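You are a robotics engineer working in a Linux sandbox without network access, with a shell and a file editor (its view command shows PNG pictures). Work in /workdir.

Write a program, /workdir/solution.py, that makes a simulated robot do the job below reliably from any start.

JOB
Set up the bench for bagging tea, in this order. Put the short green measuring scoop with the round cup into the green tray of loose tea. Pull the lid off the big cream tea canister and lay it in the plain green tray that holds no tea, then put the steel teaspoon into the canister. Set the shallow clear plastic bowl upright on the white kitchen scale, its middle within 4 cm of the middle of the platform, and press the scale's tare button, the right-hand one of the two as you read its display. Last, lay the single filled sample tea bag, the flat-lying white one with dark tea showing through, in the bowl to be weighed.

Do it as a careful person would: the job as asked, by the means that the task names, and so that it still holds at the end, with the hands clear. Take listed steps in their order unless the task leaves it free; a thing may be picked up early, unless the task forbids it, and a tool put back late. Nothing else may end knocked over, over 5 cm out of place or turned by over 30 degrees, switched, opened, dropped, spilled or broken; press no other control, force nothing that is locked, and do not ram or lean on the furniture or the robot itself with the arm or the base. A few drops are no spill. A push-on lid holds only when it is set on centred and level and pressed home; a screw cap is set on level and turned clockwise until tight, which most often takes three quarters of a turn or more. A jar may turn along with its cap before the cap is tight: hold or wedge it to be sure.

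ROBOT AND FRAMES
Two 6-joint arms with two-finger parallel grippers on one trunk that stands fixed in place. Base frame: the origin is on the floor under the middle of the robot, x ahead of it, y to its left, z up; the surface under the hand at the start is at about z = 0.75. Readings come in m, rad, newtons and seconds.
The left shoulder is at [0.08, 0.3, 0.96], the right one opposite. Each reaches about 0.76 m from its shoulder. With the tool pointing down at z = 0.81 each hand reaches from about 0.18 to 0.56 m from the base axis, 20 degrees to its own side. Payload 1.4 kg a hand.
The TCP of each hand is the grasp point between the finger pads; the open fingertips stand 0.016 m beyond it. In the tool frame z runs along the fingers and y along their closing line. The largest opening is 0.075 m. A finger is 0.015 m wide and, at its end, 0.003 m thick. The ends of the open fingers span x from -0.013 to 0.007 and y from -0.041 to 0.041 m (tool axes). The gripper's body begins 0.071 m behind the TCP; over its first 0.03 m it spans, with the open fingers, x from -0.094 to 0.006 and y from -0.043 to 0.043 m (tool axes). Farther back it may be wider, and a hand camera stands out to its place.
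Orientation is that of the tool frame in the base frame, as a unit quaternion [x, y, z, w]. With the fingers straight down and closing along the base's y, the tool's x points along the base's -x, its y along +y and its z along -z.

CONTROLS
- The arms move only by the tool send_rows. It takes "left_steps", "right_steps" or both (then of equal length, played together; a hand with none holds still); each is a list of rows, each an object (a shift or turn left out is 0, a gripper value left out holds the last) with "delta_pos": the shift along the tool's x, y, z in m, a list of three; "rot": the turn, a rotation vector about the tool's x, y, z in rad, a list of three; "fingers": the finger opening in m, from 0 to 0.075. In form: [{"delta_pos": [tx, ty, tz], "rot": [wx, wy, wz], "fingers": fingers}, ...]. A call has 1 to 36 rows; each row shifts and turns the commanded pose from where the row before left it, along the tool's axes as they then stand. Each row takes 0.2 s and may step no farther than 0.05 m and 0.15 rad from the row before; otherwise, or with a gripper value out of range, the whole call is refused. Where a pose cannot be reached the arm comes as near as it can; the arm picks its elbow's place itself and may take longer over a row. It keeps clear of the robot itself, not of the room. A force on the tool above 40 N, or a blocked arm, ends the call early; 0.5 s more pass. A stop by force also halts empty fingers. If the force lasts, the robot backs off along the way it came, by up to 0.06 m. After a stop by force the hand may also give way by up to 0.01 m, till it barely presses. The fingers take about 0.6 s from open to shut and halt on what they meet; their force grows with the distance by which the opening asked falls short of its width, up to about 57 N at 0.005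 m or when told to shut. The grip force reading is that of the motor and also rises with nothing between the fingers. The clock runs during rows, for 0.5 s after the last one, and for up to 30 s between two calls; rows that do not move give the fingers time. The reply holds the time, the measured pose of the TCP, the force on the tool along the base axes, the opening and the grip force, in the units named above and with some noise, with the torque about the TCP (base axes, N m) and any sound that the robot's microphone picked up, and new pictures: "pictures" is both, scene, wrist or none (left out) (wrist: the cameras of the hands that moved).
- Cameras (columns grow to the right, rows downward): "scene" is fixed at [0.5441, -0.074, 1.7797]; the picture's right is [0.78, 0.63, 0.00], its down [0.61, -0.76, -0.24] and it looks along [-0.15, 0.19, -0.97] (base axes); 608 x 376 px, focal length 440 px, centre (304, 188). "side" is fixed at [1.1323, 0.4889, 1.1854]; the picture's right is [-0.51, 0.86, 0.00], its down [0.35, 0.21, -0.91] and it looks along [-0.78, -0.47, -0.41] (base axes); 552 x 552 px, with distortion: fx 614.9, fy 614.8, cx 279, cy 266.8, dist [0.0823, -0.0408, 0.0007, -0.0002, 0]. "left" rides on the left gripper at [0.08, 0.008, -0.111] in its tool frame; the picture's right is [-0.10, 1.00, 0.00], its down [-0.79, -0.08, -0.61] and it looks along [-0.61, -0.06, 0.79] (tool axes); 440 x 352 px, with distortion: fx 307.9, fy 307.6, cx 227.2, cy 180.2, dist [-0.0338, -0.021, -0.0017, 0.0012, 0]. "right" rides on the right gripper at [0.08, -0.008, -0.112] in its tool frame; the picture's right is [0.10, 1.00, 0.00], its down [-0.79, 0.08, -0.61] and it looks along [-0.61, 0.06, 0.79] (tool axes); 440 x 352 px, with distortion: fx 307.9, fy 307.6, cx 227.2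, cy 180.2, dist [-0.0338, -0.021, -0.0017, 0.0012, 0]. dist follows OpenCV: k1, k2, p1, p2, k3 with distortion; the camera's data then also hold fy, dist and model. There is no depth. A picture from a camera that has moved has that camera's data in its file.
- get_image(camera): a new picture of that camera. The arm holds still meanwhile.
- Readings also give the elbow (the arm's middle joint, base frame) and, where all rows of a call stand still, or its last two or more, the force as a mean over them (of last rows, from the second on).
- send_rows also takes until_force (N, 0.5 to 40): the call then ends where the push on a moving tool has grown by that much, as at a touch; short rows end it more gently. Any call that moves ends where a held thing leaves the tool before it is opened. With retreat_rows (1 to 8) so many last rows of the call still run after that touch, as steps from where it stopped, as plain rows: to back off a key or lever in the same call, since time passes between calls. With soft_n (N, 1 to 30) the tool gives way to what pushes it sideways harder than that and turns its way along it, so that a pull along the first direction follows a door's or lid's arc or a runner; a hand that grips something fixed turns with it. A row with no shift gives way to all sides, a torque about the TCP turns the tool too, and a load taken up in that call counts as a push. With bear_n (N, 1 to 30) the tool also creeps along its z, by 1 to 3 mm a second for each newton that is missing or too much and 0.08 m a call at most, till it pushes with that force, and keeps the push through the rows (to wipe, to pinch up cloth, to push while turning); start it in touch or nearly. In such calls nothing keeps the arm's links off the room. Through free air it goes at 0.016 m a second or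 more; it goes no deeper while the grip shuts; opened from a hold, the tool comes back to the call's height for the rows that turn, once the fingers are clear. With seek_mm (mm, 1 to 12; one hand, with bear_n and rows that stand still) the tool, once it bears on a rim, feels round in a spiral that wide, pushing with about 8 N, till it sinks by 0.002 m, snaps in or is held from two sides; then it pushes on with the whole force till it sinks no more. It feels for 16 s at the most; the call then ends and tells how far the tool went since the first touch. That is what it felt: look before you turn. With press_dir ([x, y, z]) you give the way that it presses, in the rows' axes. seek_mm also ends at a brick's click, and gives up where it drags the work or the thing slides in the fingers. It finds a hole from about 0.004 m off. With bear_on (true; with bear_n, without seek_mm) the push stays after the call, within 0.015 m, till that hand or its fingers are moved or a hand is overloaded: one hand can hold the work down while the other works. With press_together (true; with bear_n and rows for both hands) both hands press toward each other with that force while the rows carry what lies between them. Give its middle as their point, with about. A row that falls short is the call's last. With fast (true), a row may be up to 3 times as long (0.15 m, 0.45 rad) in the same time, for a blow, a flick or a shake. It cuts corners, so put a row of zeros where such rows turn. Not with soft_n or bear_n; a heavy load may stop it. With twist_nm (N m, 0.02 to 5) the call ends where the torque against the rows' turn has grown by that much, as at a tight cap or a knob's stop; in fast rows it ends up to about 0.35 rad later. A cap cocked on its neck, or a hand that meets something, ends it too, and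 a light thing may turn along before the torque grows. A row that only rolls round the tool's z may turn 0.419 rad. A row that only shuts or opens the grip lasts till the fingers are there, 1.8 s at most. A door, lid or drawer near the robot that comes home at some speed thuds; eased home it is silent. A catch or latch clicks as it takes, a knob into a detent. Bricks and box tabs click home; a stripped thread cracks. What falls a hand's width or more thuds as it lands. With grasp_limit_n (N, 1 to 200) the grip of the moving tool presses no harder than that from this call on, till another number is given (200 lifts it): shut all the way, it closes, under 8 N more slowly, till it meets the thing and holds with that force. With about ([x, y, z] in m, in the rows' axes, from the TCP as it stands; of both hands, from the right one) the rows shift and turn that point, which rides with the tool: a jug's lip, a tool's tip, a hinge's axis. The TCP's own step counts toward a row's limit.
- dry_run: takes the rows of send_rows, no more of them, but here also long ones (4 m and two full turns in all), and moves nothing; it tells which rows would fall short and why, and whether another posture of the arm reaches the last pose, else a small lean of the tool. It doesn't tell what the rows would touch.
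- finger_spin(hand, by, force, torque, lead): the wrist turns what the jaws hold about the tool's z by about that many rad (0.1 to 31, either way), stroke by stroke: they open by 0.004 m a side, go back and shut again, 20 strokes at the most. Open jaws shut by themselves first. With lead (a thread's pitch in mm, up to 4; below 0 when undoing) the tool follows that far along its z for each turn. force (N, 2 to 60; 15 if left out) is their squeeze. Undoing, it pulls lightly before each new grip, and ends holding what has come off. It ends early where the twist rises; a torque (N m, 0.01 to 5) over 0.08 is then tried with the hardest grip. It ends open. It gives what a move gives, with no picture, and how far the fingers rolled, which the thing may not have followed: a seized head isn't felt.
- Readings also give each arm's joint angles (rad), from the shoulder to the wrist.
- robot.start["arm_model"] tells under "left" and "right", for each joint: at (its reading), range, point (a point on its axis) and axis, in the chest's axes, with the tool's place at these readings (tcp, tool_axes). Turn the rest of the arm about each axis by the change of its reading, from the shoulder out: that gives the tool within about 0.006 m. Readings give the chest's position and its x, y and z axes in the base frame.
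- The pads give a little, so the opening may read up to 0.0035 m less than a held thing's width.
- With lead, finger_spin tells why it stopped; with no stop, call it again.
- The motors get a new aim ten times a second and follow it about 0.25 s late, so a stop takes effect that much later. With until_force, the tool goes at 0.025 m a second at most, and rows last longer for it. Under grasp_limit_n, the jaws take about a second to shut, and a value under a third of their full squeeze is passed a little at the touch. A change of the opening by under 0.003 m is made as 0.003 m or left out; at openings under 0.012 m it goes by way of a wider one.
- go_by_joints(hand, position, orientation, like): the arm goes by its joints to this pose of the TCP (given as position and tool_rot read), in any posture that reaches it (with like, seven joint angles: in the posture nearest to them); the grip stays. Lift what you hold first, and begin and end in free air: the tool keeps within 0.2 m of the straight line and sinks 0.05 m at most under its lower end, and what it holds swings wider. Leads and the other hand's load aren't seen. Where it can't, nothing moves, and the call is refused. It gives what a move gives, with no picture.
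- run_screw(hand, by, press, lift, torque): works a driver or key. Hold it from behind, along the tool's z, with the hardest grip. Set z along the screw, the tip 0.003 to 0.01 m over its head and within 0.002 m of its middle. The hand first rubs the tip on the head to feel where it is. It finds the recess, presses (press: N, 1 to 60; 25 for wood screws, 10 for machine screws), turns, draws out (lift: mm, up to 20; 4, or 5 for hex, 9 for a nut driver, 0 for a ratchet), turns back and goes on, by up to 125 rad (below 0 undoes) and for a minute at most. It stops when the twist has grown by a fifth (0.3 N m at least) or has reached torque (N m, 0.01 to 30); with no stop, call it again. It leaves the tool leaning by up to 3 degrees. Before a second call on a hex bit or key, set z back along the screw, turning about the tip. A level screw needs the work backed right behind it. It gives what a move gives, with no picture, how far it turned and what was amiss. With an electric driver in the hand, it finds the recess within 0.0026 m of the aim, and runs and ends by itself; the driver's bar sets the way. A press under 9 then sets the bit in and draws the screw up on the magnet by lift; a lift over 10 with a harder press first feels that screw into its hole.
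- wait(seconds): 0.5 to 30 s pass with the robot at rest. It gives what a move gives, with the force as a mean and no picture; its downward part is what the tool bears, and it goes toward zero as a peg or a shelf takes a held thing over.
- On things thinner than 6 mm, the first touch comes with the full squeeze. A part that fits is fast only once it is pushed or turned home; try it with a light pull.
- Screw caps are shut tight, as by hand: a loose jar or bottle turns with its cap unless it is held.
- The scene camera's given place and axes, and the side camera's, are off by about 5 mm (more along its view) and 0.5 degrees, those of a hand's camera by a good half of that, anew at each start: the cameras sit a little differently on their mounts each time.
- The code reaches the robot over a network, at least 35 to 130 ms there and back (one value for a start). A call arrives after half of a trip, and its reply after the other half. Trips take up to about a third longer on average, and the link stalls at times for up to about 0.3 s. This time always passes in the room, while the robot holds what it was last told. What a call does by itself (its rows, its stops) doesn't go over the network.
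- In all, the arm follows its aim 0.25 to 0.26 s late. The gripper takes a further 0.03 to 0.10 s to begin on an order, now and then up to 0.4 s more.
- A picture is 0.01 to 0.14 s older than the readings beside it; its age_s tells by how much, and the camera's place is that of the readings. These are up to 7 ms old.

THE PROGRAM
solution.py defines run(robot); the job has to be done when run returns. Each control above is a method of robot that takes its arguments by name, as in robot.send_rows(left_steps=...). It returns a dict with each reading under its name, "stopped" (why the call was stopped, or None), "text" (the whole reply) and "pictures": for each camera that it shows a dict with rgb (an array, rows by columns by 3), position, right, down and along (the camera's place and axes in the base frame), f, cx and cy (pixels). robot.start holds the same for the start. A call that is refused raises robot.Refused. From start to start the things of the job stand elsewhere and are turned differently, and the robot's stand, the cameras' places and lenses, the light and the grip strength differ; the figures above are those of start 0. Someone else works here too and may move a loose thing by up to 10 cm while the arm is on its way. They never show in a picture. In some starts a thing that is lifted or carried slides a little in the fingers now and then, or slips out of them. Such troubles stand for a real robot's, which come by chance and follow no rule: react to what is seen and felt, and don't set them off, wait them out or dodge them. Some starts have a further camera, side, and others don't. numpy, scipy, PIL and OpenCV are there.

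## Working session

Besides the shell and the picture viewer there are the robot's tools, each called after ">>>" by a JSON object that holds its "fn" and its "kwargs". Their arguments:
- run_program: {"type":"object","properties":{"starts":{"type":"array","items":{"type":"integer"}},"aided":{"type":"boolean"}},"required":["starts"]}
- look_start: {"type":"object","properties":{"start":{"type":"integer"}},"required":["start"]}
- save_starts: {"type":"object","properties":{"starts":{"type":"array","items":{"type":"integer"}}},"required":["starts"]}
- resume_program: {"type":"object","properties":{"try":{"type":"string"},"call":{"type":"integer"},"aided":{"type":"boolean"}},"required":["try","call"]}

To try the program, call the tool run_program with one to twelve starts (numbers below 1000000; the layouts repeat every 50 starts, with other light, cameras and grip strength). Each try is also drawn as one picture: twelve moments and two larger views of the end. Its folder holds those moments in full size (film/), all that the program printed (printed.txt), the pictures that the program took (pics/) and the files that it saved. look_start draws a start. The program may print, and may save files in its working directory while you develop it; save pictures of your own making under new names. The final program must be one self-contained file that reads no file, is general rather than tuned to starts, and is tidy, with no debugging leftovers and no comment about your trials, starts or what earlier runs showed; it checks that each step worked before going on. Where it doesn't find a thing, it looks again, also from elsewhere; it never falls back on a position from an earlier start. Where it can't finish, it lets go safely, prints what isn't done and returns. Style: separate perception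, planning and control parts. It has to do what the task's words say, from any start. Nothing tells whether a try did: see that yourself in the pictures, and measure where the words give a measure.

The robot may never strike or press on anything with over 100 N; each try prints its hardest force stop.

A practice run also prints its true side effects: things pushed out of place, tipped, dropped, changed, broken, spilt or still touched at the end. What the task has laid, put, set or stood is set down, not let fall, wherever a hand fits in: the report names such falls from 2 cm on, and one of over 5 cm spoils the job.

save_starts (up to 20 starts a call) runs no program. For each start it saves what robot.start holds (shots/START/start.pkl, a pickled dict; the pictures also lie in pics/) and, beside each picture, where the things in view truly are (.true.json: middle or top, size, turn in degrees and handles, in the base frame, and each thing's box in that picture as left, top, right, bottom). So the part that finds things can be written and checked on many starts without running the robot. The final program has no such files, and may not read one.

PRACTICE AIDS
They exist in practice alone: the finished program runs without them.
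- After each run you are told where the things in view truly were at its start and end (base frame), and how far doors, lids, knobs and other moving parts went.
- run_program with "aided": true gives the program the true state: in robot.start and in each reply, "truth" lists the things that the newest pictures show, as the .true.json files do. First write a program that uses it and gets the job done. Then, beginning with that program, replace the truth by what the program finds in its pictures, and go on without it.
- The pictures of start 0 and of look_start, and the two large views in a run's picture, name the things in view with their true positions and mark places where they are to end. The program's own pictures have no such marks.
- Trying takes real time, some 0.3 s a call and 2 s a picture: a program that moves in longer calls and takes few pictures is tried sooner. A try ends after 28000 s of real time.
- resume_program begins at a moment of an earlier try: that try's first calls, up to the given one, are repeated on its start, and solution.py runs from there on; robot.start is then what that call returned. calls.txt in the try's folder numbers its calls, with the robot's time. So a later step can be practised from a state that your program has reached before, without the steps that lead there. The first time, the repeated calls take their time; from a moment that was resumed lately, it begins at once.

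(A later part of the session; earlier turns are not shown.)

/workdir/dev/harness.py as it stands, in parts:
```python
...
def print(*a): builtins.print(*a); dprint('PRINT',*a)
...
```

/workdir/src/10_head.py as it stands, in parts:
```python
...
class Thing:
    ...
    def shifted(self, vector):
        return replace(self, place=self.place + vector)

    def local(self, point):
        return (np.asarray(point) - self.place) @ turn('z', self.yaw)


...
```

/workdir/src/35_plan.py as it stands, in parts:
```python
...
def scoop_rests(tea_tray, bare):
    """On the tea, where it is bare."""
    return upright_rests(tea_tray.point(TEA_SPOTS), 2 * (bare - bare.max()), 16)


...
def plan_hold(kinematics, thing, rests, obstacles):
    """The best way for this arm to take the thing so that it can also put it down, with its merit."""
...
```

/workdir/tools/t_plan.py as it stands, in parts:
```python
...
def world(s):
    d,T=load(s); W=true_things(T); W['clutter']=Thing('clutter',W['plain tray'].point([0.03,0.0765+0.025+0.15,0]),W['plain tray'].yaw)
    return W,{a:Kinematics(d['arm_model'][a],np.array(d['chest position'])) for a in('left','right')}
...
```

```bash
cd /workdir && cat src/45_bench.py; head -40 runs/026_start70/out.txt; cat build.sh
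```

```text
# =====================================================================================
# Keeping track of the bench
# =====================================================================================

PARKING = {'left': (np.array([0.22, 0.50, 1.0]), tool_axes(np.radians(50), np.radians(5))),
           'right': (np.array([0.26, -0.34, 1.0]), tool_axes(np.radians(-10), np.radians(5)))}
BENCH_MIDDLE, BENCH_SPAN = np.array([0.56, 0.0, TABLE_Z]), (0.28, 0.5)
LOOKOUTS = [np.array([x, y, TABLE_Z]) for x in (0.40, 0.60) for y in (-0.28, -0.09, 0.10, 0.29)]
# The second of each pair shows best from above, so it is placed by its distance from the first.
NEIGHBOURS = {'tea tray': 'plain tray', 'scale': 'basket'}


class KnownThings(dict):
    """Things by their kind. Asking for one whose place isn't known interrupts the step that needs it."""

    def __missing__(self, kind):
        raise Interrupted(f'the place of the {kind} is not known')


class Bench:
    """Knows where the things are, from the scene camera and, more exactly, from the cameras on the hands."""

    def __init__(self, robot, arms):
        self.robot, self.arms = robot, arms
        self.things = KnownThings()
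        self.overhead = {}            # where the scene camera last saw each thing
        self.overhead_views = {}      # and the view in which it did
        self.offset = np.zeros(3)     # from there to where the hands find it
        self.doubted = []             # what the scene camera saw and a hand's camera then didn't
        self.view = None              # the latest view from a hand

    def obstacles(self, *left_out):
        things = [thing for kind, thing in self.things.items() if kind not in left_out]
        if 'plain tray' in self.things:
            tray = self.things['plain tray']
            beside = [tray.point([0, side * (TRAY_HALF[1] + 0.025 + CLUTTER_HALF[1]), 0]) for side in (-1, 1)]
            things.append(Thing('clutter', max(beside, key=lambda place: place[1]), tray.yaw))
        return things

    def change(self, kind, new_kind):
        """The same thing is from now on known by other looks."""
        for known in (self.things, self.overhead):
            if kind in known:
                known[new_kind] = replace(known.pop(kind), kind=new_kind)
        self.overhead_views[new_kind] = self.overhead_views.get(kind)

    def forget(self, kind):
        self.things.pop(kind, None)
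        self.overhead.pop(kind, None)

    def park(self, *arms):
        """Takes these arms out of the way and out of the scene camera's view."""
        for arm in arms:
            place, axes = PARKING[arm.side]
            if np.linalg.norm(arm.place - place) > 0.04:
                arm.travel(place, axes, self.obstacles(), place[2])

    def find(self, view, guess, span, known, trusted=False):
        """Looks for a thing near the guess. The empty bags in the basket are never taken for the sample."""
        basket = known.get('basket') if guess.kind == 'bag' else None
        if basket:
            view = view.without(basket.point(frame(BASKET_HALF - 0.005, BASKET_HEIGHT)))
        sighting = sight(view, guess, span, trusted)
        return None if sighting and basket and thing_distance(basket, sighting.thing.place) < 0 else sighting

    def supported(self, thing):
        """The thing on the level of what lies under its place."""
        scale = self.things.get('scale front')
        if thing.kind == 'bowl' and scale and level_distance(thing.place, scale.place) < PLATFORM_RADIUS + 0.01:
            return standing(thing.kind, thing.place, TABLE_Z + PLATFORM_HEIGHT)
        return standing(thing.kind, thing.place, TABLE_Z + TRAY_FLOOR * (thing.kind == 'scoop'))

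    # ----- With the scene camera -----

    def scene_view(self):
        view = View(self.robot.get_image(camera='scene')['pictures']['scene'])
        for arm in self.arms:
            arm.hide_in(view)
        return view

    def looks_moved(self, kind, view, least_likeness=0.5):
        return kind in self.overhead and likeness(self.overhead_views[kind], view, self.overhead[kind]) < least_likeness

    def shows_as(self, kind, other_kind):
        """Whether a known thing has, from above, these other looks."""
        self.park(*self.arms)
        guess = replace(self.things[kind].shifted(-self.offset), kind=other_kind)
        return sight(self.scene_view(), guess, 0.05) is not None

    def survey(self, *kinds):
        """Parks the arms and looks for these things from above: near where they were, else over the whole bench."""
        self.park(*self.arms)
        view = self.scene_view()
        for kind in kinds:
            if kind in self.overhead and not self.looks_moved(kind, view, 0.85):
                continue
            guesses = [(self.things[kind].shifted(-self.offset), 0.125)] if kind in self.things else []
            for guess, span in guesses + [(self.supported(Thing(kind, BENCH_MIDDLE)), BENCH_SPAN)]:
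                sighting = self.find(view, guess, span, self.overhead)
                if sighting and self.supported(sighting.thing).level != guess.level:
                    sighting = self.find(view, self.supported(sighting.thing), 0.03, self.overhead)
                if sighting and not any(doubt.kind == kind and level_distance(doubt.place, sighting.thing.place) < 0.01
                                        for doubt in self.doubted):
                    self.note_overhead(sighting.thing, view)
                    break
            else:
                self.overhead.pop(kind, None)

    def note_overhead(self, seen, view):
        """Moves a known thing as far as it has moved in the scene camera, unless a hand has seen that already."""
        known, before, thing = self.things.get(seen.kind), self.overhead.get(seen.kind), seen.shifted(self.offset)
        if known:
            options = [known]
            if before:
                options.append(replace(known.shifted((seen.place - before.place) * [1, 1, 0]), yaw=seen.yaw))
            nearest = min(options, key=lambda option: level_distance(option.place, thing.place))
            if level_distance(nearest.place, thing.place) < 0.035:
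                thing = nearest
        self.things[seen.kind], self.overhead[seen.kind], self.overhead_views[seen.kind] = thing, seen, view

    # ----- With the cameras on the hands -----

    def note_sighting(self, arm, sighting):
        if not sighting:
            return None
        arm.camera.learn(sighting)
        self.view = self.view.twisted(sighting.twist)
        thing = self.things[sighting.thing.kind] = sighting.thing
        above, neighbour = self.overhead.get(thing.kind), self.overhead.get(NEIGHBOURS.get(thing.kind))
        if thing.kind in NEIGHBOURS and above and level_distance(above.place, thing.place) < 0.04:
            self.offset = (thing.place - above.place) * [1, 1, 0]
            if neighbour:
                self.things[neighbour.kind] = neighbour.shifted(self.offset)
        return thing

    def confirm(self, arm, thing):
        """Measures a thing once more from where the hand is."""
        self.view = arm.look()
        return self.note_sighting(arm, confirm(self.view, thing))

    def look_at(self, arm, points, like=None):
        self.park(*(other for other in self.arms if other is not arm))
        value, place, axes = plan_look(arm.kinematics, points, self.obstacles(), like)
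        if value == -np.inf:
            raise Interrupted(f'the {arm.side} hand finds no place to look from')
        arm.travel(place, axes, self.obstacles(), opening=OPEN if arm.load is None else None)
        self.view = arm.look()

    def inspect(self, arm, kind, like=None):
        """A known thing as the hand's camera measures it; if it isn't seen from two sides, it has to be found anew."""
        guess = self.things[kind]
        points = guess.point(np.concatenate([outline.points for outline in LOOKS[kind].outlines])[::4])
        for _ in range(2):
            self.look_at(arm, points, like)
            if kind in NEIGHBOURS.values() and kind in self.overhead:
                return guess
            thing = self.note_sighting(arm, self.find(self.view, guess, 0.12, self.things, trusted=True))
            if thing:
                return thing
            arm.shun()
        if kind in self.overhead:
            self.doubted.append(self.overhead[kind])
        self.forget(kind)
        raise Interrupted(f'the {kind} is not where it was')

    def nearest_arm(self, place):
        return min(self.arms, key=lambda arm: level_distance(arm.kinematics.base, place))

    def seek(self, kind):
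        """Looks over the bench with the hands' cameras, place by place."""
        for spot in LOOKOUTS:
            arm = self.nearest_arm(spot)
            self.look_at(arm, spot + ring(0.13, count=16))
            if self.note_sighting(arm, self.find(self.view, self.supported(Thing(kind, spot)), 0.16, self.things)):
                return
        self.doubted.clear()
        raise Interrupted(f'the {kind} was not found')

    def locate(self, *kinds):
        """Makes sure that the places of these things are known, and brings those of the others up to date."""
        self.survey(*dict.fromkeys([*self.overhead, *kinds]))
        for kind in kinds:
            if kind not in self.things:
                self.seek(kind)
[5|6s]    see#0 S tea tray q0.87 [694  31 743] yaw2 err [-8 11 -7] -0
[5|6s]    see#0 S plain tray q0.92 [684 196 743] yaw4 err [-7 10 -7] 1
[5|6s]    see#0 S scoop q0.88 [682 199 754] yaw-124 err [-9 11  0] -1
[5|6s]    see#0 S canister q1.00 [449 175 748] yaw0 err [-7  9 -2] 
[5|6s]    see#0 S spoon q0.97 [ 417 -165  750] yaw-104 err [-7 15  0] -1
[5|6s]    see#0 S bowl q1.00 [463  11 748] yaw0 err [-7 11 -2] 
[5|6s]    see#0 S scale q0.90 [ 621 -151  749] yaw-15 err [-8 13 -1] -0
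[5|6s]    see#0 S basket q0.81 [ 639 -296  747] yaw179 err [-8 16 -3] 0
[5|6s]    see#0 S bag q1.00 [ 433 -285  749] yaw1 err [-7 15 -1] 1
[8|14s]    see#2 l tea tray q1.05 [700  16 746] yaw179 err [-2 -4 -4] -3 tw [-2.8 -2.2  3.2]
[10|18s]    see#3 l scoop q0.76 [683 184 752] yaw-123 err [-8 -4 -2] -0 tw [ 0.1 -0.1  0.5]
[10|18s] PRINT Trouble: the left hand finds no way to take the scoop.
[15|26s]    see#5 l tea tray q1.02 [701  17 746] yaw-0 err [-1 -3 -4] -2 tw [-0.4 -0.1 -0.3]
[17|29s]    see#6 l scoop q0.81 [684 187 754] yaw-125 err [-7 -1  0] -2 tw [-0.  -0.   0.1]
[17|29s] hold scoop left [656 181 779] pit25 lat20 roll106 rm0.24
[20|34s]    conf#7 l scoop q0.95 [691 181 746] yaw-127 err [ 0 -7 -8] -4 tw [-0.  -0.2  0.2]
[27|40s]     steps z/press/f 17/0/2 11/-1/2 10/0/2 3/-1/2
[27|40s]   at scoop err [-2  0 -2] deg [ 0.4  0.3 -0.1] lead [ 0 -1 -8] f [-4.4  1.1  2.1] open 24.4 0.1 T[685 178 767] yaw-123 tilt0 z[754 779]
[28|42s]   shut scoop err [ 0 -1 -1] deg [ 0.2 -0.1 -0.3] lead [-2  0 -9] f [-6.3  1.8  1.2] open 4.4 16.6 T[683 177 767] yaw-116 tilt11 z[747 788]
[31|46s]   lifted scoop err [0 0 0] deg [0. 0. 0.] lead [ 4 -1 12] f [-0.5  1.1 -2. ] open 4.4 16.5 T[683 177 797] yaw-116 tilt11 z[777 817]
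[31|46s] release scoop left [616  35 789] pit36 lat9 roll62 rm0.30
[34|50s]   over scoop err [-1  1 62] deg [0.3 0.  0.6] lead [ 1 -1 -2] f [-9.2  4.3 -1.2] open 4.4 16.1 T[626  21 846] yaw-170 tilt16 z[823 869]
[45|59s]     steps z/press/f 13/0/0 8/-1/2 6/0/2 6/4/1 5/7/2
[45|59s]   down scoop err [ 4 -1  5] deg [ 0.1 -0.3 -0. ] lead [-3  1 -9] f [0.5 0.7 1.3] open 4.4 16.6 T[630  17 789] yaw-171 tilt17 z[766 812]
[48|63s]   left scoop err [ 3 -1 61] deg [ 0.5  0.5 -0.1] lead [ 3 -2 14] f [ 1.9 -1.2 -2.4] open 23.7 0.0 T[630  18 792] yaw-167 tilt14 z[770 814]
[51|67s]    see#10 l tea tray q0.77 [686  19 747] yaw0 err [-16  -1  -3] -1 tw [-0.3  0.3  0. ]
[51|67s]    JUDGE scoop 0.910 [-40 -10  18]
[56|75s]    see#12 l canister q1.01 [456 168 748] yaw-0 err [ 0  2 -2]  tw [ 0.  -0.   0.1]
[56|75s] hold canister left [449 170 877] pit40 lat0 roll0 rm0.98
[58|78s]    conf#13 l canister q0.88 [461 169 741] yaw-0 err [ 5  3 -9]  tw [-0. -0.  0.]
[66|85s]     steps z/press/f 15/0/4 11/0/2 6/0/3 1/-1/2
[66|85s]   at canister err [1 0 1] deg [ 0.1 -0.1  0.2] lead [-2  0 -5] f [ 0.9 -1.1  3. ] open 45.9 0.2 T[456 166 858] yaw-78 tilt0 z[836 880]
[67|86s]   shut canister err [1 0 1] deg [ 0.  -0.2  0.1] lead [-2  1 -5] f [-0.2 -0.1  2.6] open 20.4 51.6 T[456 166 858] yaw-78 tilt0 z[836 880]
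[69|88s] SOUND heard: pop
[70|90s]   lifted canister err [0 0 0] deg [0. 0. 0.] lead [ 4 -1 10] f [ 3.8 -0.6 -2. ] open 20.4 51.3 T[452 167 886] yaw-78 tilt1 z[862 909]
[70|90s] release canister left [624 190 817] pit35 lat0 roll50 rm0.54
[74|94s]   over canister err [-3  0 78] deg [ 0.5 -0.2 -0.3] lead [ 3  0 -8] f [ 1.5 -0.1  1.7] open 20.4 50.7 T[626 182 884] yaw-23 tilt29 z[824 944]
[84|103s]     steps z/press/f 13/0/0 14/4/1 13/7/1
[84|103s]   down canister err [-1 10 10] deg [ 0.3 -0.3  0.5] lead [2 2 3] f [ 1.6 -1.4 -0.6] open 20.4 50.8 T[628 192 817] yaw-22 tilt30 z[756 877]
[87|106s]   left canister err [ 2  9 72] deg [ 0.3 -0.3  0.4] lead [ 1  2 11] f [-2.   0.4 -2.5] open 46.2 0.1 T[628 185 796] yaw-24 tilt21 z[746 847]
#!/bin/sh
cd /workdir
if [ "$1" = final ]; then cat src/*.py | grep -vE '^\s*(note|judged|stepped|routed)\(' > solution.py; else cat src/*.py dev/truth.py dev/harness.py $1 > solution.py; fi
python3 -m py_compile solution.py
```

```bash
cd /workdir && cat tools/t_plan.py; cat tools/lib.py; cat tools/t_along.py; cat src/20_vision.py | head -330
```

```text
from lib import *
def desc(k,p,A):
    q=k.inverse(p,A)[0]; return 'pit%3.0f lat%3.0f roll%4.0f rm%.2f'%(np.degrees(np.pi-q[1:4].sum()),np.degrees(q[4]-np.pi/2),np.degrees(q[5]),k.room(p,A))
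def world(s):
    d,T=load(s); W=true_things(T); W['clutter']=Thing('clutter',W['plain tray'].point([0.03,0.0765+0.025+0.15,0]),W['plain tray'].yaw)
    return W,{a:Kinematics(d['arm_model'][a],np.array(d['chest position'])) for a in('left','right')}
def one(s,which):
    W,K=world(s)
    for kind in('scoop','lid','spoon','bowl','tare','bag'):
        if kind=='lid': W['canister']=Thing('open canister',W['canister'].place); W['lid'].place[2]=0.836
        if kind=='tare': W['bowl']=Thing('bowl',bowl_rests(W['scale'],[W['basket'],W['tea tray']]).spots[0])
        obs=[t for n,t in W.items() if n!=kind and (n!='lid' or kind!='scoop') and not(kind=='tare' and n=='scale')]; t0=time.time()
        if kind in which:
          if kind=='tare':
            v,a,h=max(((lambda r:(r[0],a,r[1]))(plan_press(k,W['scale'],obs)) for a,k in K.items()),key=lambda r:r[0]); p,A=h.pose(W['scale'])
            print(s,kind,a[0],'%.2f'%v,desc(K[a],p,A),'cl%.0f'%(1000*clearance(K[a],p,A,0,obs)))
          else:
            rests={'scoop':lambda:scoop_rests(W['tea tray'],np.array([1,1,1,.5,.5,.5])),'lid':lambda:lid_rests(W['plain tray']),'spoon':lambda:spoon_rests(W['canister']),'bowl':lambda:bowl_rests(W['scale'],[W['basket'],W['tea tray']]),'bag':lambda:bag_rests(W['bowl'])}[kind]()
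            v,a,h=max(((lambda r:(r[0],a,r[1]))(plan_hold(k,W[kind],rests,obs)) for a,k in K.items()),key=lambda r:r[0])
            if h is None: print(s,kind,'NONE',W[kind]); continue
            H=HANDLING[kind]; p,A=h.pose(W[kind]); v2,p2,A2=plan_release(K[a],H,h,rests,obs)
            print(s,kind,a[0],'%.2f'%v,'y%4.0f'%np.degrees(W[kind].yaw),desc(K[a],p,A),'cl%.0f'%(1000*clearance(K[a],p,A,H.opening,obs)),'|',desc(K[a],p2,A2),'cl%.0f'%(1000*clearance(K[a],p2,A2,H.opening,obs)),'tilt%.0f'%np.degrees(np.arccos(min(1,(A2@h.thing_axes)[2,2]))),'%.1fs'%(time.time()-t0))
        if kind in('scoop','lid','spoon'): del W[kind]
if __name__=='__main__':
    for s in eval(sys.argv[1]): one(s,sys.argv[2].split(','))
import pickle, json, sys, os, glob, time, numpy as np, cv2
sys.path.insert(0,'/workdir/tools')
from sheet import sheet
np.set_printoptions(precision=3,suppress=True,linewidth=200)
for _f in sorted(glob.glob('/workdir/src/*.py')): exec(compile(open(_f).read(),_f,'exec'))
def routed(*a): pass
def judged(*a): pass
def load(s):
    d=pickle.load(open(f'/workdir/shots/{s}/start.pkl','rb'))
    T={}
    for c in ('scene','side','left','right'):
        for t in json.load(open(f'/workdir/shots/{s}/pics/000_{c}.true.json'))['things']: T.setdefault(t['name'],t)
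    return d,T
exec(open('/workdir/dev/truth.py').read())
def draw(view,things,s=1.5):
    im=view.rgb[:,:,::-1].copy(); im[view.clear<0.5]=im[view.clear<0.5]//2+np.array([60,0,0],np.uint8)
    im=cv2.resize(im,None,fx=s,fy=s,interpolation=cv2.INTER_CUBIC)
    for t in things:
        for o in LOOKS[t.kind].outlines:
            uv=view.project(t.point(o.points))
            if o.solid: uv=cv2.convexHull(uv.astype(np.float32))[:,0]
            for u in uv:
                if abs(u).max()<3000: cv2.circle(im,tuple(np.round((u+.5)*s-.5).astype(int)),1,(255,255,0),-1)
    return im
_D0=None
def runlog(name):
    run=(glob.glob(f'/workdir/runs/{name}')+sorted(glob.glob(f'/workdir/runs/{name}*')))[0]; return pickle.load(open(run+'/log.pkl','rb'))
def kin(side):
    global _D0
    if _D0 is None: _D0=load(0)[0]
    return Kinematics(_D0['arm_model'][side],np.array(_D0['chest position']))
def replay(l):
    """the View of a log entry"""
    if l['cam']=='scene':
        v=View(l['pic'])
        if 'clear' in l: v.clear=np.unpackbits(l['clear'])[:v.clear.size].reshape(v.clear.shape).astype(np.float32)
        return v
    k=kin(l['side']); k.wrist_error=l['eps'].copy(); c=HandCamera(k); c.mount=l['mount'].copy(); c.mount_covariance=np.eye(3)*0.0002**2
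    c.wrist_covariance=l.get('cov',np.eye(3)*np.radians(0.3)**2)
    v=c.view(l['pic'],l['p'],l['R'],l['opening'])
    if l.get('load') is not None: v.hide(l['p']+l['load']@k.as_true(l['p'],l['R']).T,0.006)
    return v
def truth_at(L,i):
    T={}
    for l in L[:i+1]:
        for t in l.get('truth') or []: T[t['name']]=t
    return T
from t_plan import *
for s in range(40):
    W,K=world(s); W['canister']=Thing('open canister',W['canister'].place)
    for n in('lid','scoop'): del W[n]
    sp=W.pop('spoon'); obs=list(W.values()); r=spoon_rests(W['canister']); h=HANDLING['spoon']; t0=time.process_time()
    v,hold,side=max(((*plan_hold(k,sp,r,obs),n) for n,k in K.items()),key=lambda x:x[0]); dt=time.process_time()-t0
    p,A=hold.pose(sp); rv,rp,rA=plan_release(K[side],h,hold,r,obs); tip=(rp+hold.in_hand(h.body)@rA.T)[:,2].min()-0.75
    print('%2d'%s,'yaw%4.0f'%np.degrees(sp.yaw),'%s %.2f along%3.0f tilt%3.0f pit%3.0f cam%3.0f h%2.0f gap%2.0f %.1fs'%(side[0],v,1000*sp.local(p+A@h.pad)[0],np.degrees(np.arcsin(A[2,1])),np.degrees(np.arcsin(A[:,2]@direction(sp.yaw))),np.degrees(np.arcsin(-(A@turn('y',-CAMERA_SLANT))[2,2])),1000*tip,1000*clearance(K[side],rp,rA,h.opening,obs),dt),flush=True)


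# =====================================================================================
# Perception
# =====================================================================================

def ramp(values, zero, one):
    return np.clip((values - zero) / (one - zero), 0, 1)


def band(values, zero, one, last_one, last_zero):
    return ramp(values, zero, one) * ramp(values, last_zero, last_one)


def blurred(image, sigma):
    return cv2.GaussianBlur(image, (0, 0), sigma)


def colour_cues(rgb):
    """Channels in which outlines show as steps, and soft classes (0 to 1) of the bench's colours."""
    red, green, blue = cv2.split(blurred(rgb.astype(np.float32), 0.7))
    low, high = np.minimum(np.minimum(red, green), blue), np.maximum(np.maximum(red, green), blue)
    reddish, bluish = np.log((red + 8) / (green + 8)), np.log((blue + 8) / (green + 8))
    below_surroundings = cv2.morphologyEx(np.minimum(reddish, 0.8), cv2.MORPH_CLOSE, np.ones((31, 31))) - reddish
    return {
        'whiteness': low, 'brightness': high, 'redness': 80 * reddish, 'greenness': green - (red + blue) / 2,
        'pale': ramp(low, 70, 115) * ramp(np.abs(reddish), 0.22, 0.12) * ramp(bluish, -0.30, -0.18),
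        'green': ramp(-reddish - bluish, 0.40, 0.75) * ramp(reddish, -0.05, -0.15),
        'red': ramp(reddish, 0.10, 0.38) * ramp(below_surroundings, 0.30, 0.12),
        'pink': band(reddish, 0.12, 0.22, 0.45, 0.60) * ramp(bluish, 0.02, 0.08) * ramp(low, 60, 90),
        'wood': band(reddish, 0.05, 0.14, 0.38, 0.50) * ramp(bluish, -0.13, -0.24) * ramp(high, 60, 100),
        'dark': ramp(high, 90, 55),
    }


def sample(image, pixels):
    pixels = pixels.astype(np.float32)
    return cv2.remap(image, pixels[..., 0], pixels[..., 1], cv2.INTER_LINEAR)


class View:
    """A picture freed of distortion, its camera's pose, and which of its pixels are clear.

    The camera may truly be turned about the pivot, by a twist of the given covariance.
    """

    def __init__(self, picture):
        self.focal = np.array([picture['f'], picture.get('fy', picture['f'])])
        self.centre = np.array([picture['cx'], picture['cy']])
        lens = np.array([[self.focal[0], 0, self.centre[0]], [0, self.focal[1], self.centre[1]], [0, 0, 1]])
        distortion = np.array(picture.get('dist', np.zeros(5)), float)
        self.rgb = cv2.undistort(picture['rgb'], lens, distortion)
        self.cues = colour_cues(self.rgb)
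        whole = cv2.undistort(np.ones(self.rgb.shape[:2], np.float32), lens, distortion)
        self.clear = cv2.erode((whole > 0.99).astype(np.float32), np.ones((3, 3)))
        self.position = np.array(picture['position'])
        self.axes = Rotation.from_matrix(np.transpose([picture[key] for key in ('right', 'down', 'along')])).as_matrix()
        self.pivot, self.twist_covariance = self.position, np.eye(3) * 1e-8

    def without(self, points):
        view = copy.copy(self)
        view.clear = self.clear.copy()
        view.hide(points)
        return view

    def twisted(self, twist):
        view = copy.copy(self)
        view.position = self.pivot + rotation(twist) @ (self.position - self.pivot)
        view.axes = rotation(twist) @ self.axes
        return view

    def depth(self, points):
        return (points - self.position) @ self.axes[:, 2]

    def project(self, points):
        local = (points - self.position) @ self.axes
        return local[..., :2] / np.maximum(local[..., 2:], 1e-3) * self.focal + self.centre

    def hide(self, points, margin=0.0):
        """Marks the pixels of the convex solid through these points, grown by the margin, as not clear."""
        points = (points[:, None] + margin * ring(1.0, count=8) @ self.axes.T).reshape(-1, 3)
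        points = points[self.depth(points) > 0.02]
        if len(points) > 2:
            cv2.fillConvexPoly(self.clear, cv2.convexHull(np.round(self.project(points)).astype(np.int32)), 0.0)


# ----- What the things look like -----------------------------------------------------

@dataclass
class Patch:
    """Level points of a thing that show one colour class, or with expected=False don't."""
    cue: str
    points: np.ndarray
    expected: bool = True


@dataclass
class Outline:
    """A closed line on a thing, or the silhouette of the convex solid through the points."""
    cue: str
    points: np.ndarray
    sign: int = 1          # 1: the cue is higher inside, -1: lower inside, 0: either
    solid: bool = False


@dataclass
class Looks:
    patches: list          # to find the thing by
    outlines: list         # to measure it by
    sure: float            # the least quality of a sighting that is believed
    period: float = 2 * np.pi     # the turn after which its patches are the same; 0: round
    wobble: float = 1e-4          # how far it may be tilted
    top: float = 0.0              # the height of the point about which that is measured


def egg(z, grow=0.0, count=64):
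    """The outline of the scale's body, round the middle of its platform."""
    x, y, _ = ring(1.0, count=count).T
    return np.c_[(0.088 + grow) * x - 0.023, (0.0674 + grow + 0.006 * x) * y, np.full(count, z)]


def ball(radius, half_height, z):
    latitudes = np.linspace(-1.4, 1.4, 15)
    return np.concatenate([ring(radius * np.cos(angle), z + half_height * np.sin(angle), 32) for angle in latitudes])


def tray_looks(with_tea):
    patches = [Patch('green', frame(TRAY_HALF - 0.007, TRAY_HEIGHT, 0.02)),
               Patch('green', frame(TRAY_HALF + 0.005, TRAY_HEIGHT, 0.02), False),
               Patch('dark', frame((0.08, 0.02), 0.04, 0.03), with_tea)]
    return Looks(patches, [Outline('greenness', frame(TRAY_HALF + 0.001, TRAY_HEIGHT))], 0.50, np.pi)


def lid_looks(seat):
    patches = [Patch('wood', ring(0.005, seat + KNOB_HEIGHT, 6)),
               Patch('pale', np.r_[ring(0.032, seat + 0.02, 8), ring(0.05, seat + 0.02, 16)])]
    body = np.r_[ring(0.0602, seat, 96), ring(0.0602, seat + 0.017, 96), ring(0.056, seat + 0.021, 96)]
    outlines = [Outline('whiteness', body, 1, True), Outline('whiteness', ball(0.0108, 0.008, seat + 0.039), -1, True)]
    return Looks(patches, outlines, 0.45, 0.0, 0.1, seat + KNOB_HEIGHT)


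def open_canister_looks():
    patches = [Patch('dark', np.r_[ring(0.05, CAN_HEIGHT, 24), ring(0.03, CAN_HEIGHT, 8)]),
               Patch('edge', ring(CAN_RADIUS - 0.002, CAN_HEIGHT)), Patch('dark', ring(0.0585, CAN_HEIGHT, 24), False)]
    return Looks(patches, [Outline('brightness', ring(CAN_RADIUS - 0.0015, CAN_HEIGHT, 96), -1)], 0.60, 0.0)


def scoop_looks():
    handle = both_sides(path([(0.027, 0.0074, 0.0245), (0.046, 0.0055, 0.0245), (0.0486, 0.003, 0.0245),
                              (0.0486, 0.0, 0.0245)], 0.003))
    rim = ring(0.0256, SCOOP_HEIGHT)
    patches = [Patch('green', ring(0.019, SCOOP_HEIGHT, 12)), Patch('edge', rim), Patch('edge', handle)]
    return Looks(patches, [Outline('brightness', rim, 0), Outline('whiteness', handle, 0)], 0.66)


def scoop_on_tea_looks():
    """A bright green disc with tea round it, wider than the head of the long spoon that also lies there."""
    edge, inner = ring(0.021, 0.02, 16), ring(0.012, 0.02, 8)
    patches = [Patch('green', np.r_[edge, inner]), Patch('dark', np.r_[edge, inner], False), Patch('dark', edge, False),
               Patch('dark', ring(0.035, 0.02, 24))]
    return Looks(patches, [], 0.82, 0.0)


def spoon_looks():
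    handle = both_sides(path([(-0.069, 0.0, 0.0034), (-0.069, 0.002, 0.0034), (-0.065, 0.005, 0.0034),
                              (-0.02, 0.0035, 0.0087), (0.026, 0.0022, 0.0145)]))
    head = ring(1.0, count=24) * [0.0214, 0.0141, 0] + [0.048, 0, 0.0105]
    patches = [Patch('red', path([(-0.064, 0, 0.006), (0.02, 0, 0.006)], 0.006), False),
               Patch('red', both_sides(path([(-0.064, 0.011, 0.006), (0.02, 0.011, 0.006)], 0.012))),
               Patch('red', both_sides(path([(0.04, 0.007, 0.01), (0.058, 0.006, 0.01)], 0.006)), False),
               Patch('red', both_sides(path([(0.03, 0.02, 0.01), (0.06, 0.022, 0.01)], 0.01)))]
    return Looks(patches, [Outline('redness', handle, -1), Outline('redness', head, -1)], 0.65)


def bowl_looks():
    patches = [Patch('pale', np.r_[ring(0.073, BOWL_HEIGHT, 32), ring(0.04, BOWL_HEIGHT, 12)]),
               Patch('pale', ring(0.087, BOWL_HEIGHT, 32), False)]
    return Looks(patches, [Outline('whiteness', ring(0.0802, BOWL_HEIGHT, 96))], 0.60, 0.0)


def scale_looks(front_only):
    """The whole scale, or the front that still shows while the bowl stands on it."""
    def shown(points):
        return points[points[:, 0] < -0.055] if front_only else points

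    display = frame((0.0105, 0.0232), 0.025, 0.004, -0.0702)
    patches = [Patch('pale', shown(egg(0.016, -0.007, 48))), Patch('pale', shown(egg(0.016, 0.008, 48)), False),
               Patch('edge', display)]
    outlines = [Outline('whiteness', display, -1), Outline('whiteness', shown(np.r_[egg(0.011), egg(0.0173)]), 1, True)]
    outlines += [Outline('whiteness', ring(0.006, 0.0227, 16, (-0.09, y)), -1) for y in (-0.0105, 0.0105)]
    if not front_only:
        patches.append(Patch('edge', ring(0.0533, PLATFORM_HEIGHT, 32)))
        outlines.append(Outline('whiteness', ring(0.0533, PLATFORM_HEIGHT, 64)))
    return Looks(patches, outlines, 0.52)


def bag_looks():
    seam = path([(-0.043, 0.0352, 0.0095), (-0.025, 0.0344, 0.009), (0, 0.0366, 0.008), (0.042, 0.0376, 0.007)])
    outline = np.r_[seam, path([(0.0516, 0.033, 0.007), (0.0516, -0.012, 0.007)]), seam[::-1] * [1, -1, 1],
                    path([(-0.0494, -0.026, 0.0045), (-0.0494, 0.026, 0.0045)])]
    patches = [Patch('pale', np.r_[frame(BAG_HALF - 0.008, 0.008, 0.012), ring(0.012, 0.008, 4)]),
               Patch('pale', frame(BAG_HALF + 0.008, 0.008, 0.012), False),
               Patch('red', both_sides(path([(-0.04, 0.046, 0.008), (0.045, 0.046, 0.008)], 0.012)))]
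    return Looks(patches, [Outline('whiteness', outline)], 0.70, np.pi)


def basket_looks():
    patches = [Patch('pink', frame(BASKET_HALF - 0.005, BASKET_HEIGHT, 0.02)),
               Patch('pink', frame(BASKET_HALF + 0.008, BASKET_HEIGHT, 0.02), False),
               Patch('red', frame((0.08, 0.015), 0.05, 0.03), False)]
    return Looks(patches, [Outline('whiteness', frame(BASKET_HALF, BASKET_HEIGHT))], 0.42, np.pi)


LOOKS = {'tea tray': tray_looks(True), 'plain tray': tray_looks(False), 'scoop': scoop_looks(),
         'canister': lid_looks(LID_SEAT), 'open canister': open_canister_looks(), 'lid': lid_looks(0.0),
         'spoon': spoon_looks(), 'bowl': bowl_looks(), 'scale': scale_looks(False), 'scale front': scale_looks(True),
         'bag': bag_looks(), 'basket': basket_looks(), 'scoop on tea': scoop_on_tea_looks()}


# ----- Finding a thing ---------------------------------------------------------------

CELL = 0.002
EDGE_DIRECTIONS = 8


def outward_normals(loop):
    along = np.roll(loop, -1, 0) - np.roll(loop, 1, 0)
    normals = np.c_[along[:, 1], -along[:, 0]] / (np.linalg.norm(along, axis=1, keepdims=True) + 1e-9)
    return normals * np.sign(cv2.contourArea(loop.astype(np.float32), oriented=True))


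def gradient(image):
    """The slopes to the right and downward as the two parts of a complex number."""
    return cv2.Sobel(image, cv2.CV_32F, 1, 0) + 1j * cv2.Sobel(image, cv2.CV_32F, 0, 1)


def agreement_maps(view, patch, xs, ys, foot):
    """Seen from above at the patch's height: how well each cell agrees with the patch, from 0 to 1.

    An 'edge' patch has one map for each direction of its line. Hidden cells count half.
    """
    pixels = view.project(np.stack(np.broadcast_arrays(xs, ys[:, None], foot + patch.points[0, 2]), -1))
    if patch.cue == 'edge':
        shades = [sample(view.cues[cue], pixels) for cue in ('brightness', 'whiteness')]
        slopes = np.array([gradient(blurred(shade, 0.7)) for shade in shades])
        doubled = (slopes ** 2).sum(0) / ((np.abs(slopes) ** 2).sum(0) + 20 ** 2)
        angles = np.arange(EDGE_DIRECTIONS) * np.pi / EDGE_DIRECTIONS
        maps = [0.5 + 0.5 * (doubled * np.exp(-2j * angle)).real.astype(np.float32) for angle in angles]
    else:
        shown = sample(view.cues[patch.cue], pixels)
        maps = [shown if patch.expected else 1 - shown]
    return 0.5 + (np.array(maps) - 0.5) * sample(view.clear, pixels)


def search(view, guess, span, yaws=None, pull=0.0):
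    """Slides and turns a thing's patches within the span of the guess. Gives the best pose and its score, 0 to 1.

    The pull is the share of its score that a pose loses at the end of the span.
    """
    looks, foot = LOOKS[guess.kind], guess.place[2]
    size = max(np.linalg.norm(patch.points[:, :2], axis=1).max() for patch in looks.patches)
    border = int(size / CELL) + 2
    stride = 2 if size > 0.1 else 1
    columns, rows = 2 * (np.broadcast_to(span, 2) / CELL).astype(int) + 1
    xs, ys = (middle + CELL * (np.arange(-border, count + border) - count // 2)
              for middle, count in zip(guess.place, (columns, rows)))
    maps = [agreement_maps(view, patch, xs, ys, foot) for patch in looks.patches]
    nearness = 1 - pull * np.hypot(np.linspace(-1, 1, columns), np.linspace(-1, 1, rows)[:, None])[::stride, ::stride]
    best, best_score = None, -1.0
    if yaws is None:
        yaws = np.linspace(0, looks.period, int(looks.period * size / (2 * stride * CELL)) + 1, endpoint=False)
    for yaw in yaws:
        score = nearness
        for patch, layers in zip(looks.patches, maps):
            points = (patch.points @ turn('z', yaw).T)[:, :2]
            chosen = np.round(bearing(outward_normals(points)) / np.pi * len(layers)).astype(int) % len(layers)
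            total = np.zeros(nearness.shape, np.float32)
            for layer, (column, row) in zip(chosen, np.round(points / CELL).astype(int) + border):
                total += layers[layer, row:row + rows:stride, column:column + columns:stride]
            score = score * total / len(points)
        row, column = np.unravel_index(score.argmax(), score.shape)
        if score[row, column] > best_score:
            place = np.array([xs[border + column * stride], ys[border + row * stride], foot])
            best, best_score = replace(guess, place=place, yaw=yaw), score[row, column]
    return best, float(max(best_score, 0.0)) ** (1 / len(maps))


# ----- Measuring a thing -------------------------------------------------------------

def nearest_edges(view, outline, pixels, normals, reach):
    """For each point of an outline: how far off along its normal the best edge is, and how strong."""
    steps = np.arange(-reach - 1, reach + 1.01, 0.5)
    probes = pixels[:, None] + normals[:, None] * steps[:, None]
    profiles = sample(view.cues[outline.cue], probes)
    clear = sample(view.clear, probes) > 0.99
    falls = (profiles[:, :-4] - profiles[:, 4:]) * (clear[:, :-4] & clear[:, 4:])
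    falls = (falls * outline.sign if outline.sign else np.abs(falls)) * np.exp(-0.5 * (steps[2:-2] / reach) ** 2)
    return steps[2:-2][falls.argmax(1)], falls.max(1), clear[:, len(steps) // 2]


def fit(view, outlines, world_points, start, prior, covariance, play):
    """Changes a state, from start on, until the outlines lie on edges of the picture.

    world_points(points, state) places the outlines; play is how far off they may be at the start.
    Gives the state, its covariance, the share of the outlines in clear view, and the share of
    that which lies on an edge.
    """
    state, information = np.array(start, float), np.linalg.inv(covariance)
    pixels_per_metre = view.focal[0] / max(view.depth(world_points(outlines[0].points, state)).mean(), 0.1)
    finest = max(2.0, 0.0012 * pixels_per_metre)
    for reach in np.r_[np.geomspace(max(play * pixels_per_metre, 4.0), finest, 5), finest]:
        parts = []
        for outline in outlines:
            points = outline.points
            pixels = view.project(world_points(points, state))
            if outline.solid:
                hull = cv2.convexHull(pixels.astype(np.float32), returnPoints=False).ravel()
                points, pixels = points[hull], pixels[hull]
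            normals = outward_normals(pixels)
            nudged = [view.project(world_points(points, state + 1e-5 * unit)) for unit in np.eye(len(state))]
            slopes = (((nudged - pixels) * normals).sum(-1) / 1e-5).T
            parts.append((slopes, *nearest_edges(view, outline, pixels, normals, reach)))
        slopes, offsets, strengths, seen = map(np.concatenate, zip(*parts))
        trust = 0.2 * ramp(strengths, 2, 16) * seen
        step = np.zeros(len(state))
        for _ in range(8):
            misfit = offsets - slopes @ step
            weights = trust / (1 + (2 * misfit / reach) ** 2) ** 2
            normal = slopes.T @ (slopes * weights[:, None]) + information
            step = np.linalg.solve(normal, slopes.T @ (weights * offsets) - information @ (state - prior))
```

```bash
cd /workdir && grep -h "MOVED measuring scoop" runs/0{1[5-9],2}*/out.txt | awk '$1 ~ /\[(9|1[0-9])\|/' | head -40; cat > tools/t_scoop.py <<'EOF'
from t_plan import *
rng=np.random.default_rng(0)
for s in range(40):
    W,K=world(s); del W['lid']; sc=W.pop('scoop'); obs=list(W.values()); k=K['left']
    vals=[]
    for i in range(8):
        k.wrist_error=rng.normal(size=3)*np.radians(2.5)
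        d=np.r_[rng.normal(size=2)*0.006,0]
        t=replace(sc.shifted(d),yaw=sc.yaw+rng.normal()*0.06)
        v,h=plan_hold(k,t,scoop_rests(W['tea tray'],np.array([1,1,1,.5,.5,.5])),obs)
        vals.append(v)
    print('%2d'%s,(sc.place[:2]*1000).round(),'loc',(W['plain tray'].local(sc.place)[:2]*1000).round(),'yaw%5.0f'%np.degrees(sc.yaw),np.round(vals,2),flush=True)
EOF
cd tools && python3 t_scoop.py
```

```text
[12|20s] MOVED measuring scoop [635 278 767] -> [643 279 767] tilt 0 hands [618 290 834] [ 260 -338 1000]
[13|21s] MOVED measuring scoop [643 279 767] -> [700 286 767] tilt 0 hands [615 292 826] [ 260 -338 1000]
[12|22s] MOVED measuring scoop [635 228 767] -> [606 232 767] tilt 0 hands [617 244 822] [ 262 -340 1000]
[13|22s] MOVED measuring scoop [606 232 767] -> [572 236 767] tilt 0 hands [618 244 824] [ 262 -340 1000]
[11|18s] MOVED measuring scoop [585 228 767] -> [647 238 767] tilt 0 hands [563 237 825] [ 261 -340 1000]
[11|19s] MOVED measuring scoop [585 228 767] -> [643 245 767] tilt 0 hands [564 239 823] [ 259 -340 1001]
[14|22s] MOVED measuring scoop [685 178 767] -> [711 193 767] tilt 0 hands [664 190 826] [ 258 -337 1002]
[12|22s] MOVED measuring scoop [635 228 767] -> [627 227 767] tilt 0 hands [620 240 832] [ 260 -338  998]
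[13|23s] MOVED measuring scoop [627 227 767] -> [568 222 767] tilt 0 hands [618 240 829] [ 260 -338  998]
[11|19s] MOVED measuring scoop [635 228 767] -> [603 232 767] tilt 0 hands [617 237 836] [ 259 -340 1001]
[12|21s] MOVED measuring scoop [603 232 767] -> [576 235 767] tilt 0 hands [616 236 830] [ 259 -340 1001]
[11|19s] MOVED measuring scoop [635 278 767] -> [627 279 767] tilt 0 hands [615 286 835] [ 260 -337 1000]
[12|20s] MOVED measuring scoop [627 279 767] -> [576 286 767] tilt 0 hands [618 292 831] [ 260 -337 1000]
 0 [641. 288.] loc [1. 2.] yaw -123 [-0.15 -0.19 -0.19 -0.15 -0.18 -0.18 -0.05 -0.12]
 1 [691. 288.] loc [1. 2.] yaw -123 [-0.4  -0.87 -1.17 -0.3  -0.89 -0.37 -0.81 -0.34]
 2 [691. 238.] loc [1. 2.] yaw -123 [-1.19 -1.08 -0.87 -1.14 -0.69 -0.81 -0.5  -0.52]
 3 [591. 238.] loc [1. 2.] yaw -123 [-0.04 -0.27 -0.12 -0.28 -0.12 -0.04 -0.04 -0.12]
 4 [641. 188.] loc [1. 2.] yaw -123 [-0.36 -0.22 -0.4  -0.14 -0.57 -0.28 -0.46 -0.55]
 5 [691. 188.] loc [1. 2.] yaw -123 [-1.67 -0.58 -1.89 -0.77 -1.22 -1.1  -2.07 -1.92]
 6 [641. 238.] loc [1. 2.] yaw -123 [-0.12 -0.06 -0.12 -0.24 -0.23 -0.07 -0.16 -0.24]
 7 [641. 238.] loc [1. 2.] yaw -123 [-0.19 -0.13 -0.21 -0.22 -0.13 -0.25 -0.12 -0.08]
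 8 [641. 238.] loc [1. 2.] yaw -123 [-0.18 -0.18 -0.27 -0.03 -0.21 -0.17 -0.19 -0.32]
 9 [641. 238.] loc [1. 2.] yaw -123 [-0.04 -0.27 -0.12 -0.15 -0.19 -0.06 -0.21 -0.05]
10 [641. 238.] loc [1. 2.] yaw -123 [-0.17 -0.08 -0.17 -0.1  -0.23 -0.31 -0.21 -0.17]
11 [591. 238.] loc [1. 2.] yaw -123 [-0.05 -0.19 -0.28 -0.15 -0.19 -0.12 -0.16 -0.04]
12 [691. 238.] loc [1. 2.] yaw -123 [-1.17 -0.78 -0.96 -0.88 -1.45 -0.73 -1.05 -0.47]
13 [691. 238.] loc [1. 2.] yaw -123 [-1.49 -0.94 -0.94 -1.1  -0.58 -1.02 -0.47 -0.68]
14 [641. 238.] loc [1. 2.] yaw -123 [-0.31 -0.17 -0.26 -0.61 -0.12 -0.27 -0.27 -0.46]
15 [641. 188.] loc [1. 2.] yaw -123 [-0.24 -0.2  -0.36 -0.64 -0.38 -0.17 -0.13 -0.36]
16 [591. 238.] loc [1. 2.] yaw -123 [-0.04 -0.04 -0.06 -0.12 -0.12 -0.11 -0.03 -0.12]
17 [641. 288.] loc [1. 2.] yaw -123 [-0.24 -0.19 -0.19 -0.19 -0.06 -0.25 -0.19 -0.19]
18 [591. 188.] loc [1. 2.] yaw -123 [-0.12 -0.12 -0.12 -0.12 -0.12 -0.12 -0.12 -0.12]
19 [691. 188.] loc [1. 2.] yaw -123 [-1.46 -1.29 -1.51 -3.03 -2.25 -0.92 -1.68 -1.29]
20 [691. 188.] loc [1. 2.] yaw -123 [-1.38 -1.61 -1.67 -0.63 -1.86 -2.25 -1.01 -1.36]
21 [691. 288.] loc [1. 2.] yaw -123 [-0.73 -0.88 -0.62 -0.57 -0.56 -0.28 -1.34 -0.16]
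22 [591. 188.] loc [1. 2.] yaw -123 [-0.12 -0.12 -0.12 -0.12 -0.12 -0.12 -0.12 -0.12]
23 [691. 188.] loc [1. 2.] yaw -123 [-0.71 -1.06 -1.06 -0.83 -1.19 -1.12 -1.54 -1.52]
24 [641. 238.] loc [1. 2.] yaw -123 [-0.26 -0.12 -0.28 -0.21 -0.09 -0.12 -0.21 -0.28]
25 [641. 288.] loc [1. 2.] yaw -123 [-0.18 -0.19 -0.16 -0.18 -0.16 -0.04 -0.18 -0.03]
26 [641. 188.] loc [1. 2.] yaw -123 [-0.38 -0.18 -0.27 -0.14 -0.28 -0.16 -0.4  -0.28]
27 [641. 238.] loc [1. 2.] yaw -123 [-0.29 -0.18 -0.28 -0.28 -0.31 -0.38 -0.34 -0.29]
28 [641. 238.] loc [1. 2.] yaw -123 [-0.17 -0.05 -0.12 -0.29 -0.17 -0.2  -0.3  -0.11]
29 [641. 238.] loc [1. 2.] yaw -123 [-0.44 -0.18 -0.28 -0.27 -0.18 -0.16 -0.12 -0.28]
30 [591. 288.] loc [1. 2.] yaw -123 [-0.17 -0.22 -0.18 -0.33 -0.19 -0.19 -0.18 -0.18]
31 [641. 288.] loc [1. 2.] yaw -123 [-0.18 -0.21 -0.18 -0.19 -0.19 -0.18 -0.11 -0.37]
32 [641. 188.] loc [1. 2.] yaw -123 [-0.19 -0.32 -0.26 -0.4  -0.82 -0.2  -0.28 -0.26]
33 [591. 188.] loc [1. 2.] yaw -123 [-0.18 -0.05 -0.12 -0.12 -0.27 -0.12 -0.12 -0.12]
34 [641. 238.] loc [1. 2.] yaw -123 [-0.12 -0.24 -0.23 -0.32 -0.4  -0.23 -0.31 -0.26]
35 [691. 288.] loc [1. 2.] yaw -123 [-1.39 -1.13 -0.35 -0.98 -0.7  -0.84 -0.74 -0.69]
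36 [591. 188.] loc [1. 2.] yaw -123 [-0.12 -0.12 -0.12 -0.12 -0.12 -0.12 -0.12 -0.12]
37 [641. 288.] loc [1. 2.] yaw -123 [-0.19 -0.09 -0.18 -0.42 -0.08 -0.31 -0.09 -0.15]
38 [591. 188.] loc [1. 2.] yaw -123 [-0.12 -0.12 -0.1  -0.12 -0.12 -0.12 -0.12 -0.12]
39 [641. 238.] loc [1. 2.] yaw -123 [-0.08 -0.09 -0.13 -0.19 -0.13 -0.18 -0.27 -0.21]
```

```bash
cd /workdir && grep -l "685 178 767\] -> \[711" runs/*/out.txt; grep -l "643 279 767\] -> \[700" runs/*/out.txt; for f in $(grep -l "685 178 767\] -> \[711" runs/*/out.txt); do sed -n 9,45p $f | cut -c1-190; tail -2 $f; done; grep -h "MOVED measuring scoop" runs/0*/out.txt | wc -l;  grep "MOVED measuring scoop" runs/0*/out.txt | awk -F: '{print $1}' | uniq -c
```

```text
runs/024_start73/out.txt
runs/016_start25/out.txt
[6|7s]    see#0 S bag q0.97 [ 433 -296  750] yaw-1 err [-7  4  0] -1
[9|15s]    see#2 l tea tray q1.00 [702  13 750] yaw-180 err [ 0 -7  0] -2 tw [-0.   2.5  2.4]
[11|20s]    see#3 l scoop q0.79 [692 189 753] yaw16 err [ 1  1 -1] -41 tw [-0.1 -0.1  0.3]
[11|20s] hold scoop left -1.11 [665 188 777] pit25 lat23 roll93 rm0.31
[14|22s] MOVED measuring scoop [685 178 767] -> [711 193 767] tilt 0 hands [664 190 826] [ 258 -337 1002]
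[15|24s]    conf#4 l scoop q0.38 FAIL [688 185 753] yaw16 err [-29 -18  -1] -43 tw [-0.1 -0.1  0.2]
[19|28s]    see#5 l scoop q0.78 [692 189 752] yaw-126 err [-25 -14  -2] -5 tw [-0.  -0.1  0. ]
[19|28s] hold scoop left -1.36 [665 189 777] pit25 lat23 roll93 rm0.30
[23|32s]    conf#6 l scoop q0.33 FAIL [687 185 753] yaw-126 err [-30 -18  -1] -5 tw [-0.1 -0.1  0.1]
[26|35s]    see#7 l scoop q0.80 [691 188 752] yaw-126 err [-26 -15  -2] -5 tw [ 0.  -0.1  0.1]
[26|35s] hold scoop left -1.58 [664 188 777] pit25 lat23 roll93 rm0.31
[31|40s]    conf#8 l scoop q0.33 FAIL [688 185 753] yaw-126 err [-29 -19  -1] -5 tw [ 0.  -0.1  0.1]
[31|40s] PRINT Trouble: the scoop was lost from sight.
[36|48s]    like#9 scoop -0.02
[36|48s]    see#9 S scoop q0.83 [709 207 754] yaw-119 err [-8  4  0] 2
[38|52s]    see#10 l tea tray q0.83 [689  14 750] yaw1 err [-13  -6   0] -1 tw [-0.1  0.3  0. ]
[40|57s]    see#11 l scoop q0.98 [716 203 754] yaw21 err [-1  0  0] -38 tw [-0.  -0.1  0.1]
[40|57s] hold scoop left -1.81 [688 197 778] pit29 lat21 roll106 rm0.29
[44|61s]    conf#12 l scoop q0.74 [716 198 757] yaw18 err [-1 -5  3] -41 tw [-0.1 -0.1  0.2]
[52|68s]     steps z/press/f 10/0/0 8/1/2 5/2/2 6/7/2
[52|68s]   at scoop err [3 0 7] deg [-0.1 -0.1 -0.2] lead [-2 -1 -6] f [-1.  -1.3  1.4] open 23.9 0.1 T[711 193 767] yaw-121 tilt0 z[754 779]
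[53|70s]   shut scoop err [ 2 -1  6] deg [-0.1  0.2 -0.4] lead [-2 -1 -5] f [-1.1  0.1  0.5] open 3.7 24.7 T[714 193 768] yaw-122 tilt16 z[745 792]
[56|73s]   lifted scoop err [0 0 0] deg [0. 0. 0.] lead [ 2  1 14] f [13.  -3.8 -2.3] open 3.7 24.2 T[717 192 799] yaw-122 tilt16 z[775 823]
[56|73s] release scoop left -0.68 [624  31 793] pit36 lat9 roll62 rm0.42
[60|77s]   over scoop err [-1  2 54] deg [0.1 0.7 0.5] lead [ 1 -2  6] f [ 5.5 -2.9 -0.1] open 3.7 24.0 T[637  22 824] yaw-176 tilt15 z[802 846]
[72|87s]     steps z/press/f 18/0/0 12/-1/2 10/0/4 9/3/3 6/4/3 4/6/3
[72|87s]   down scoop err [ 4 -1  5] deg [-0.9 -1.6 -0.4] lead [-10   3 -15] f [ 0.5 -0.9  1.2] open 3.7 23.7 T[642  17 776] yaw-177 tilt17 z[753 799]
[75|91s]   left scoop err [ 3 -2 58] deg [-0.7 -1.2 -0.5] lead [ 1 -3 16] f [-6.   2.9 -1.9] open 23.6 0.0 T[643  19 781] yaw-172 tilt16 z[756 805]
[78|95s]    see#15 l tea tray q0.69 [687  16 751] yaw1 err [-15  -4   1] 0 tw [-0.1  0.3 -0.1]
[78|95s]    JUDGE scoop 0.904 [-30  -1  18]
[82|103s]    see#17 l canister q0.98 [440 168 749] yaw-0 err [ 2 -3 -1]  tw [0. 0. 0.]
[82|103s] hold canister left -0.25 [433 171 878] pit40 lat-0 roll-0 rm0.80
[85|107s]    conf#18 l canister q0.75 [440 167 754] yaw-0 err [ 2 -4  4]  tw [0. 0. 0.]
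[93|114s]     steps z/press/f 14/0/1 11/0/2 7/0/2 1/0/2
[93|114s]   at canister err [0 0 0] deg [0.1 0.1 0.1] lead [-1  1 -4] f [-1.1 -0.1  2.2] open 45.9 0.1 T[438 171 858] yaw-3 tilt0 z[836 880]
[94|115s] SOUND heard: pop
[94|115s]   shut canister err [ 0  1 -1] deg [0.1 0.1 0.2] lead [-1  1 -3] f [-0.1 -0.1  1.6] open 19.8 58.7 T[438 171 857] yaw-3 tilt0 z[835 879]
[337|385s] PRINT The bench is set up.
[338|385s] VERDICT ok bowl 13 scoop tilt 15 bag 7 shifts {}
35
      3 runs/010_start1/out.txt
      1 runs/010_start3/out.txt
      1 runs/010_start6/out.txt
      1 runs/010_start8/out.txt
      3 runs/010_start9/out.txt
      1 runs/014_start12/out.txt
      2 runs/014_start14/out.txt
      1 runs/015_start14/out.txt
      2 runs/016_start25/out.txt
      2 runs/018_start34/out.txt
      3 runs/019_start51/out.txt
      4 runs/019_start53/out.txt
      1 runs/023_start66/out.txt
      1 runs/024_start73/out.txt
      5 runs/025_start60/out.txt
      2 runs/026_start74/out.txt
      2 runs/026_start81/out.txt
```

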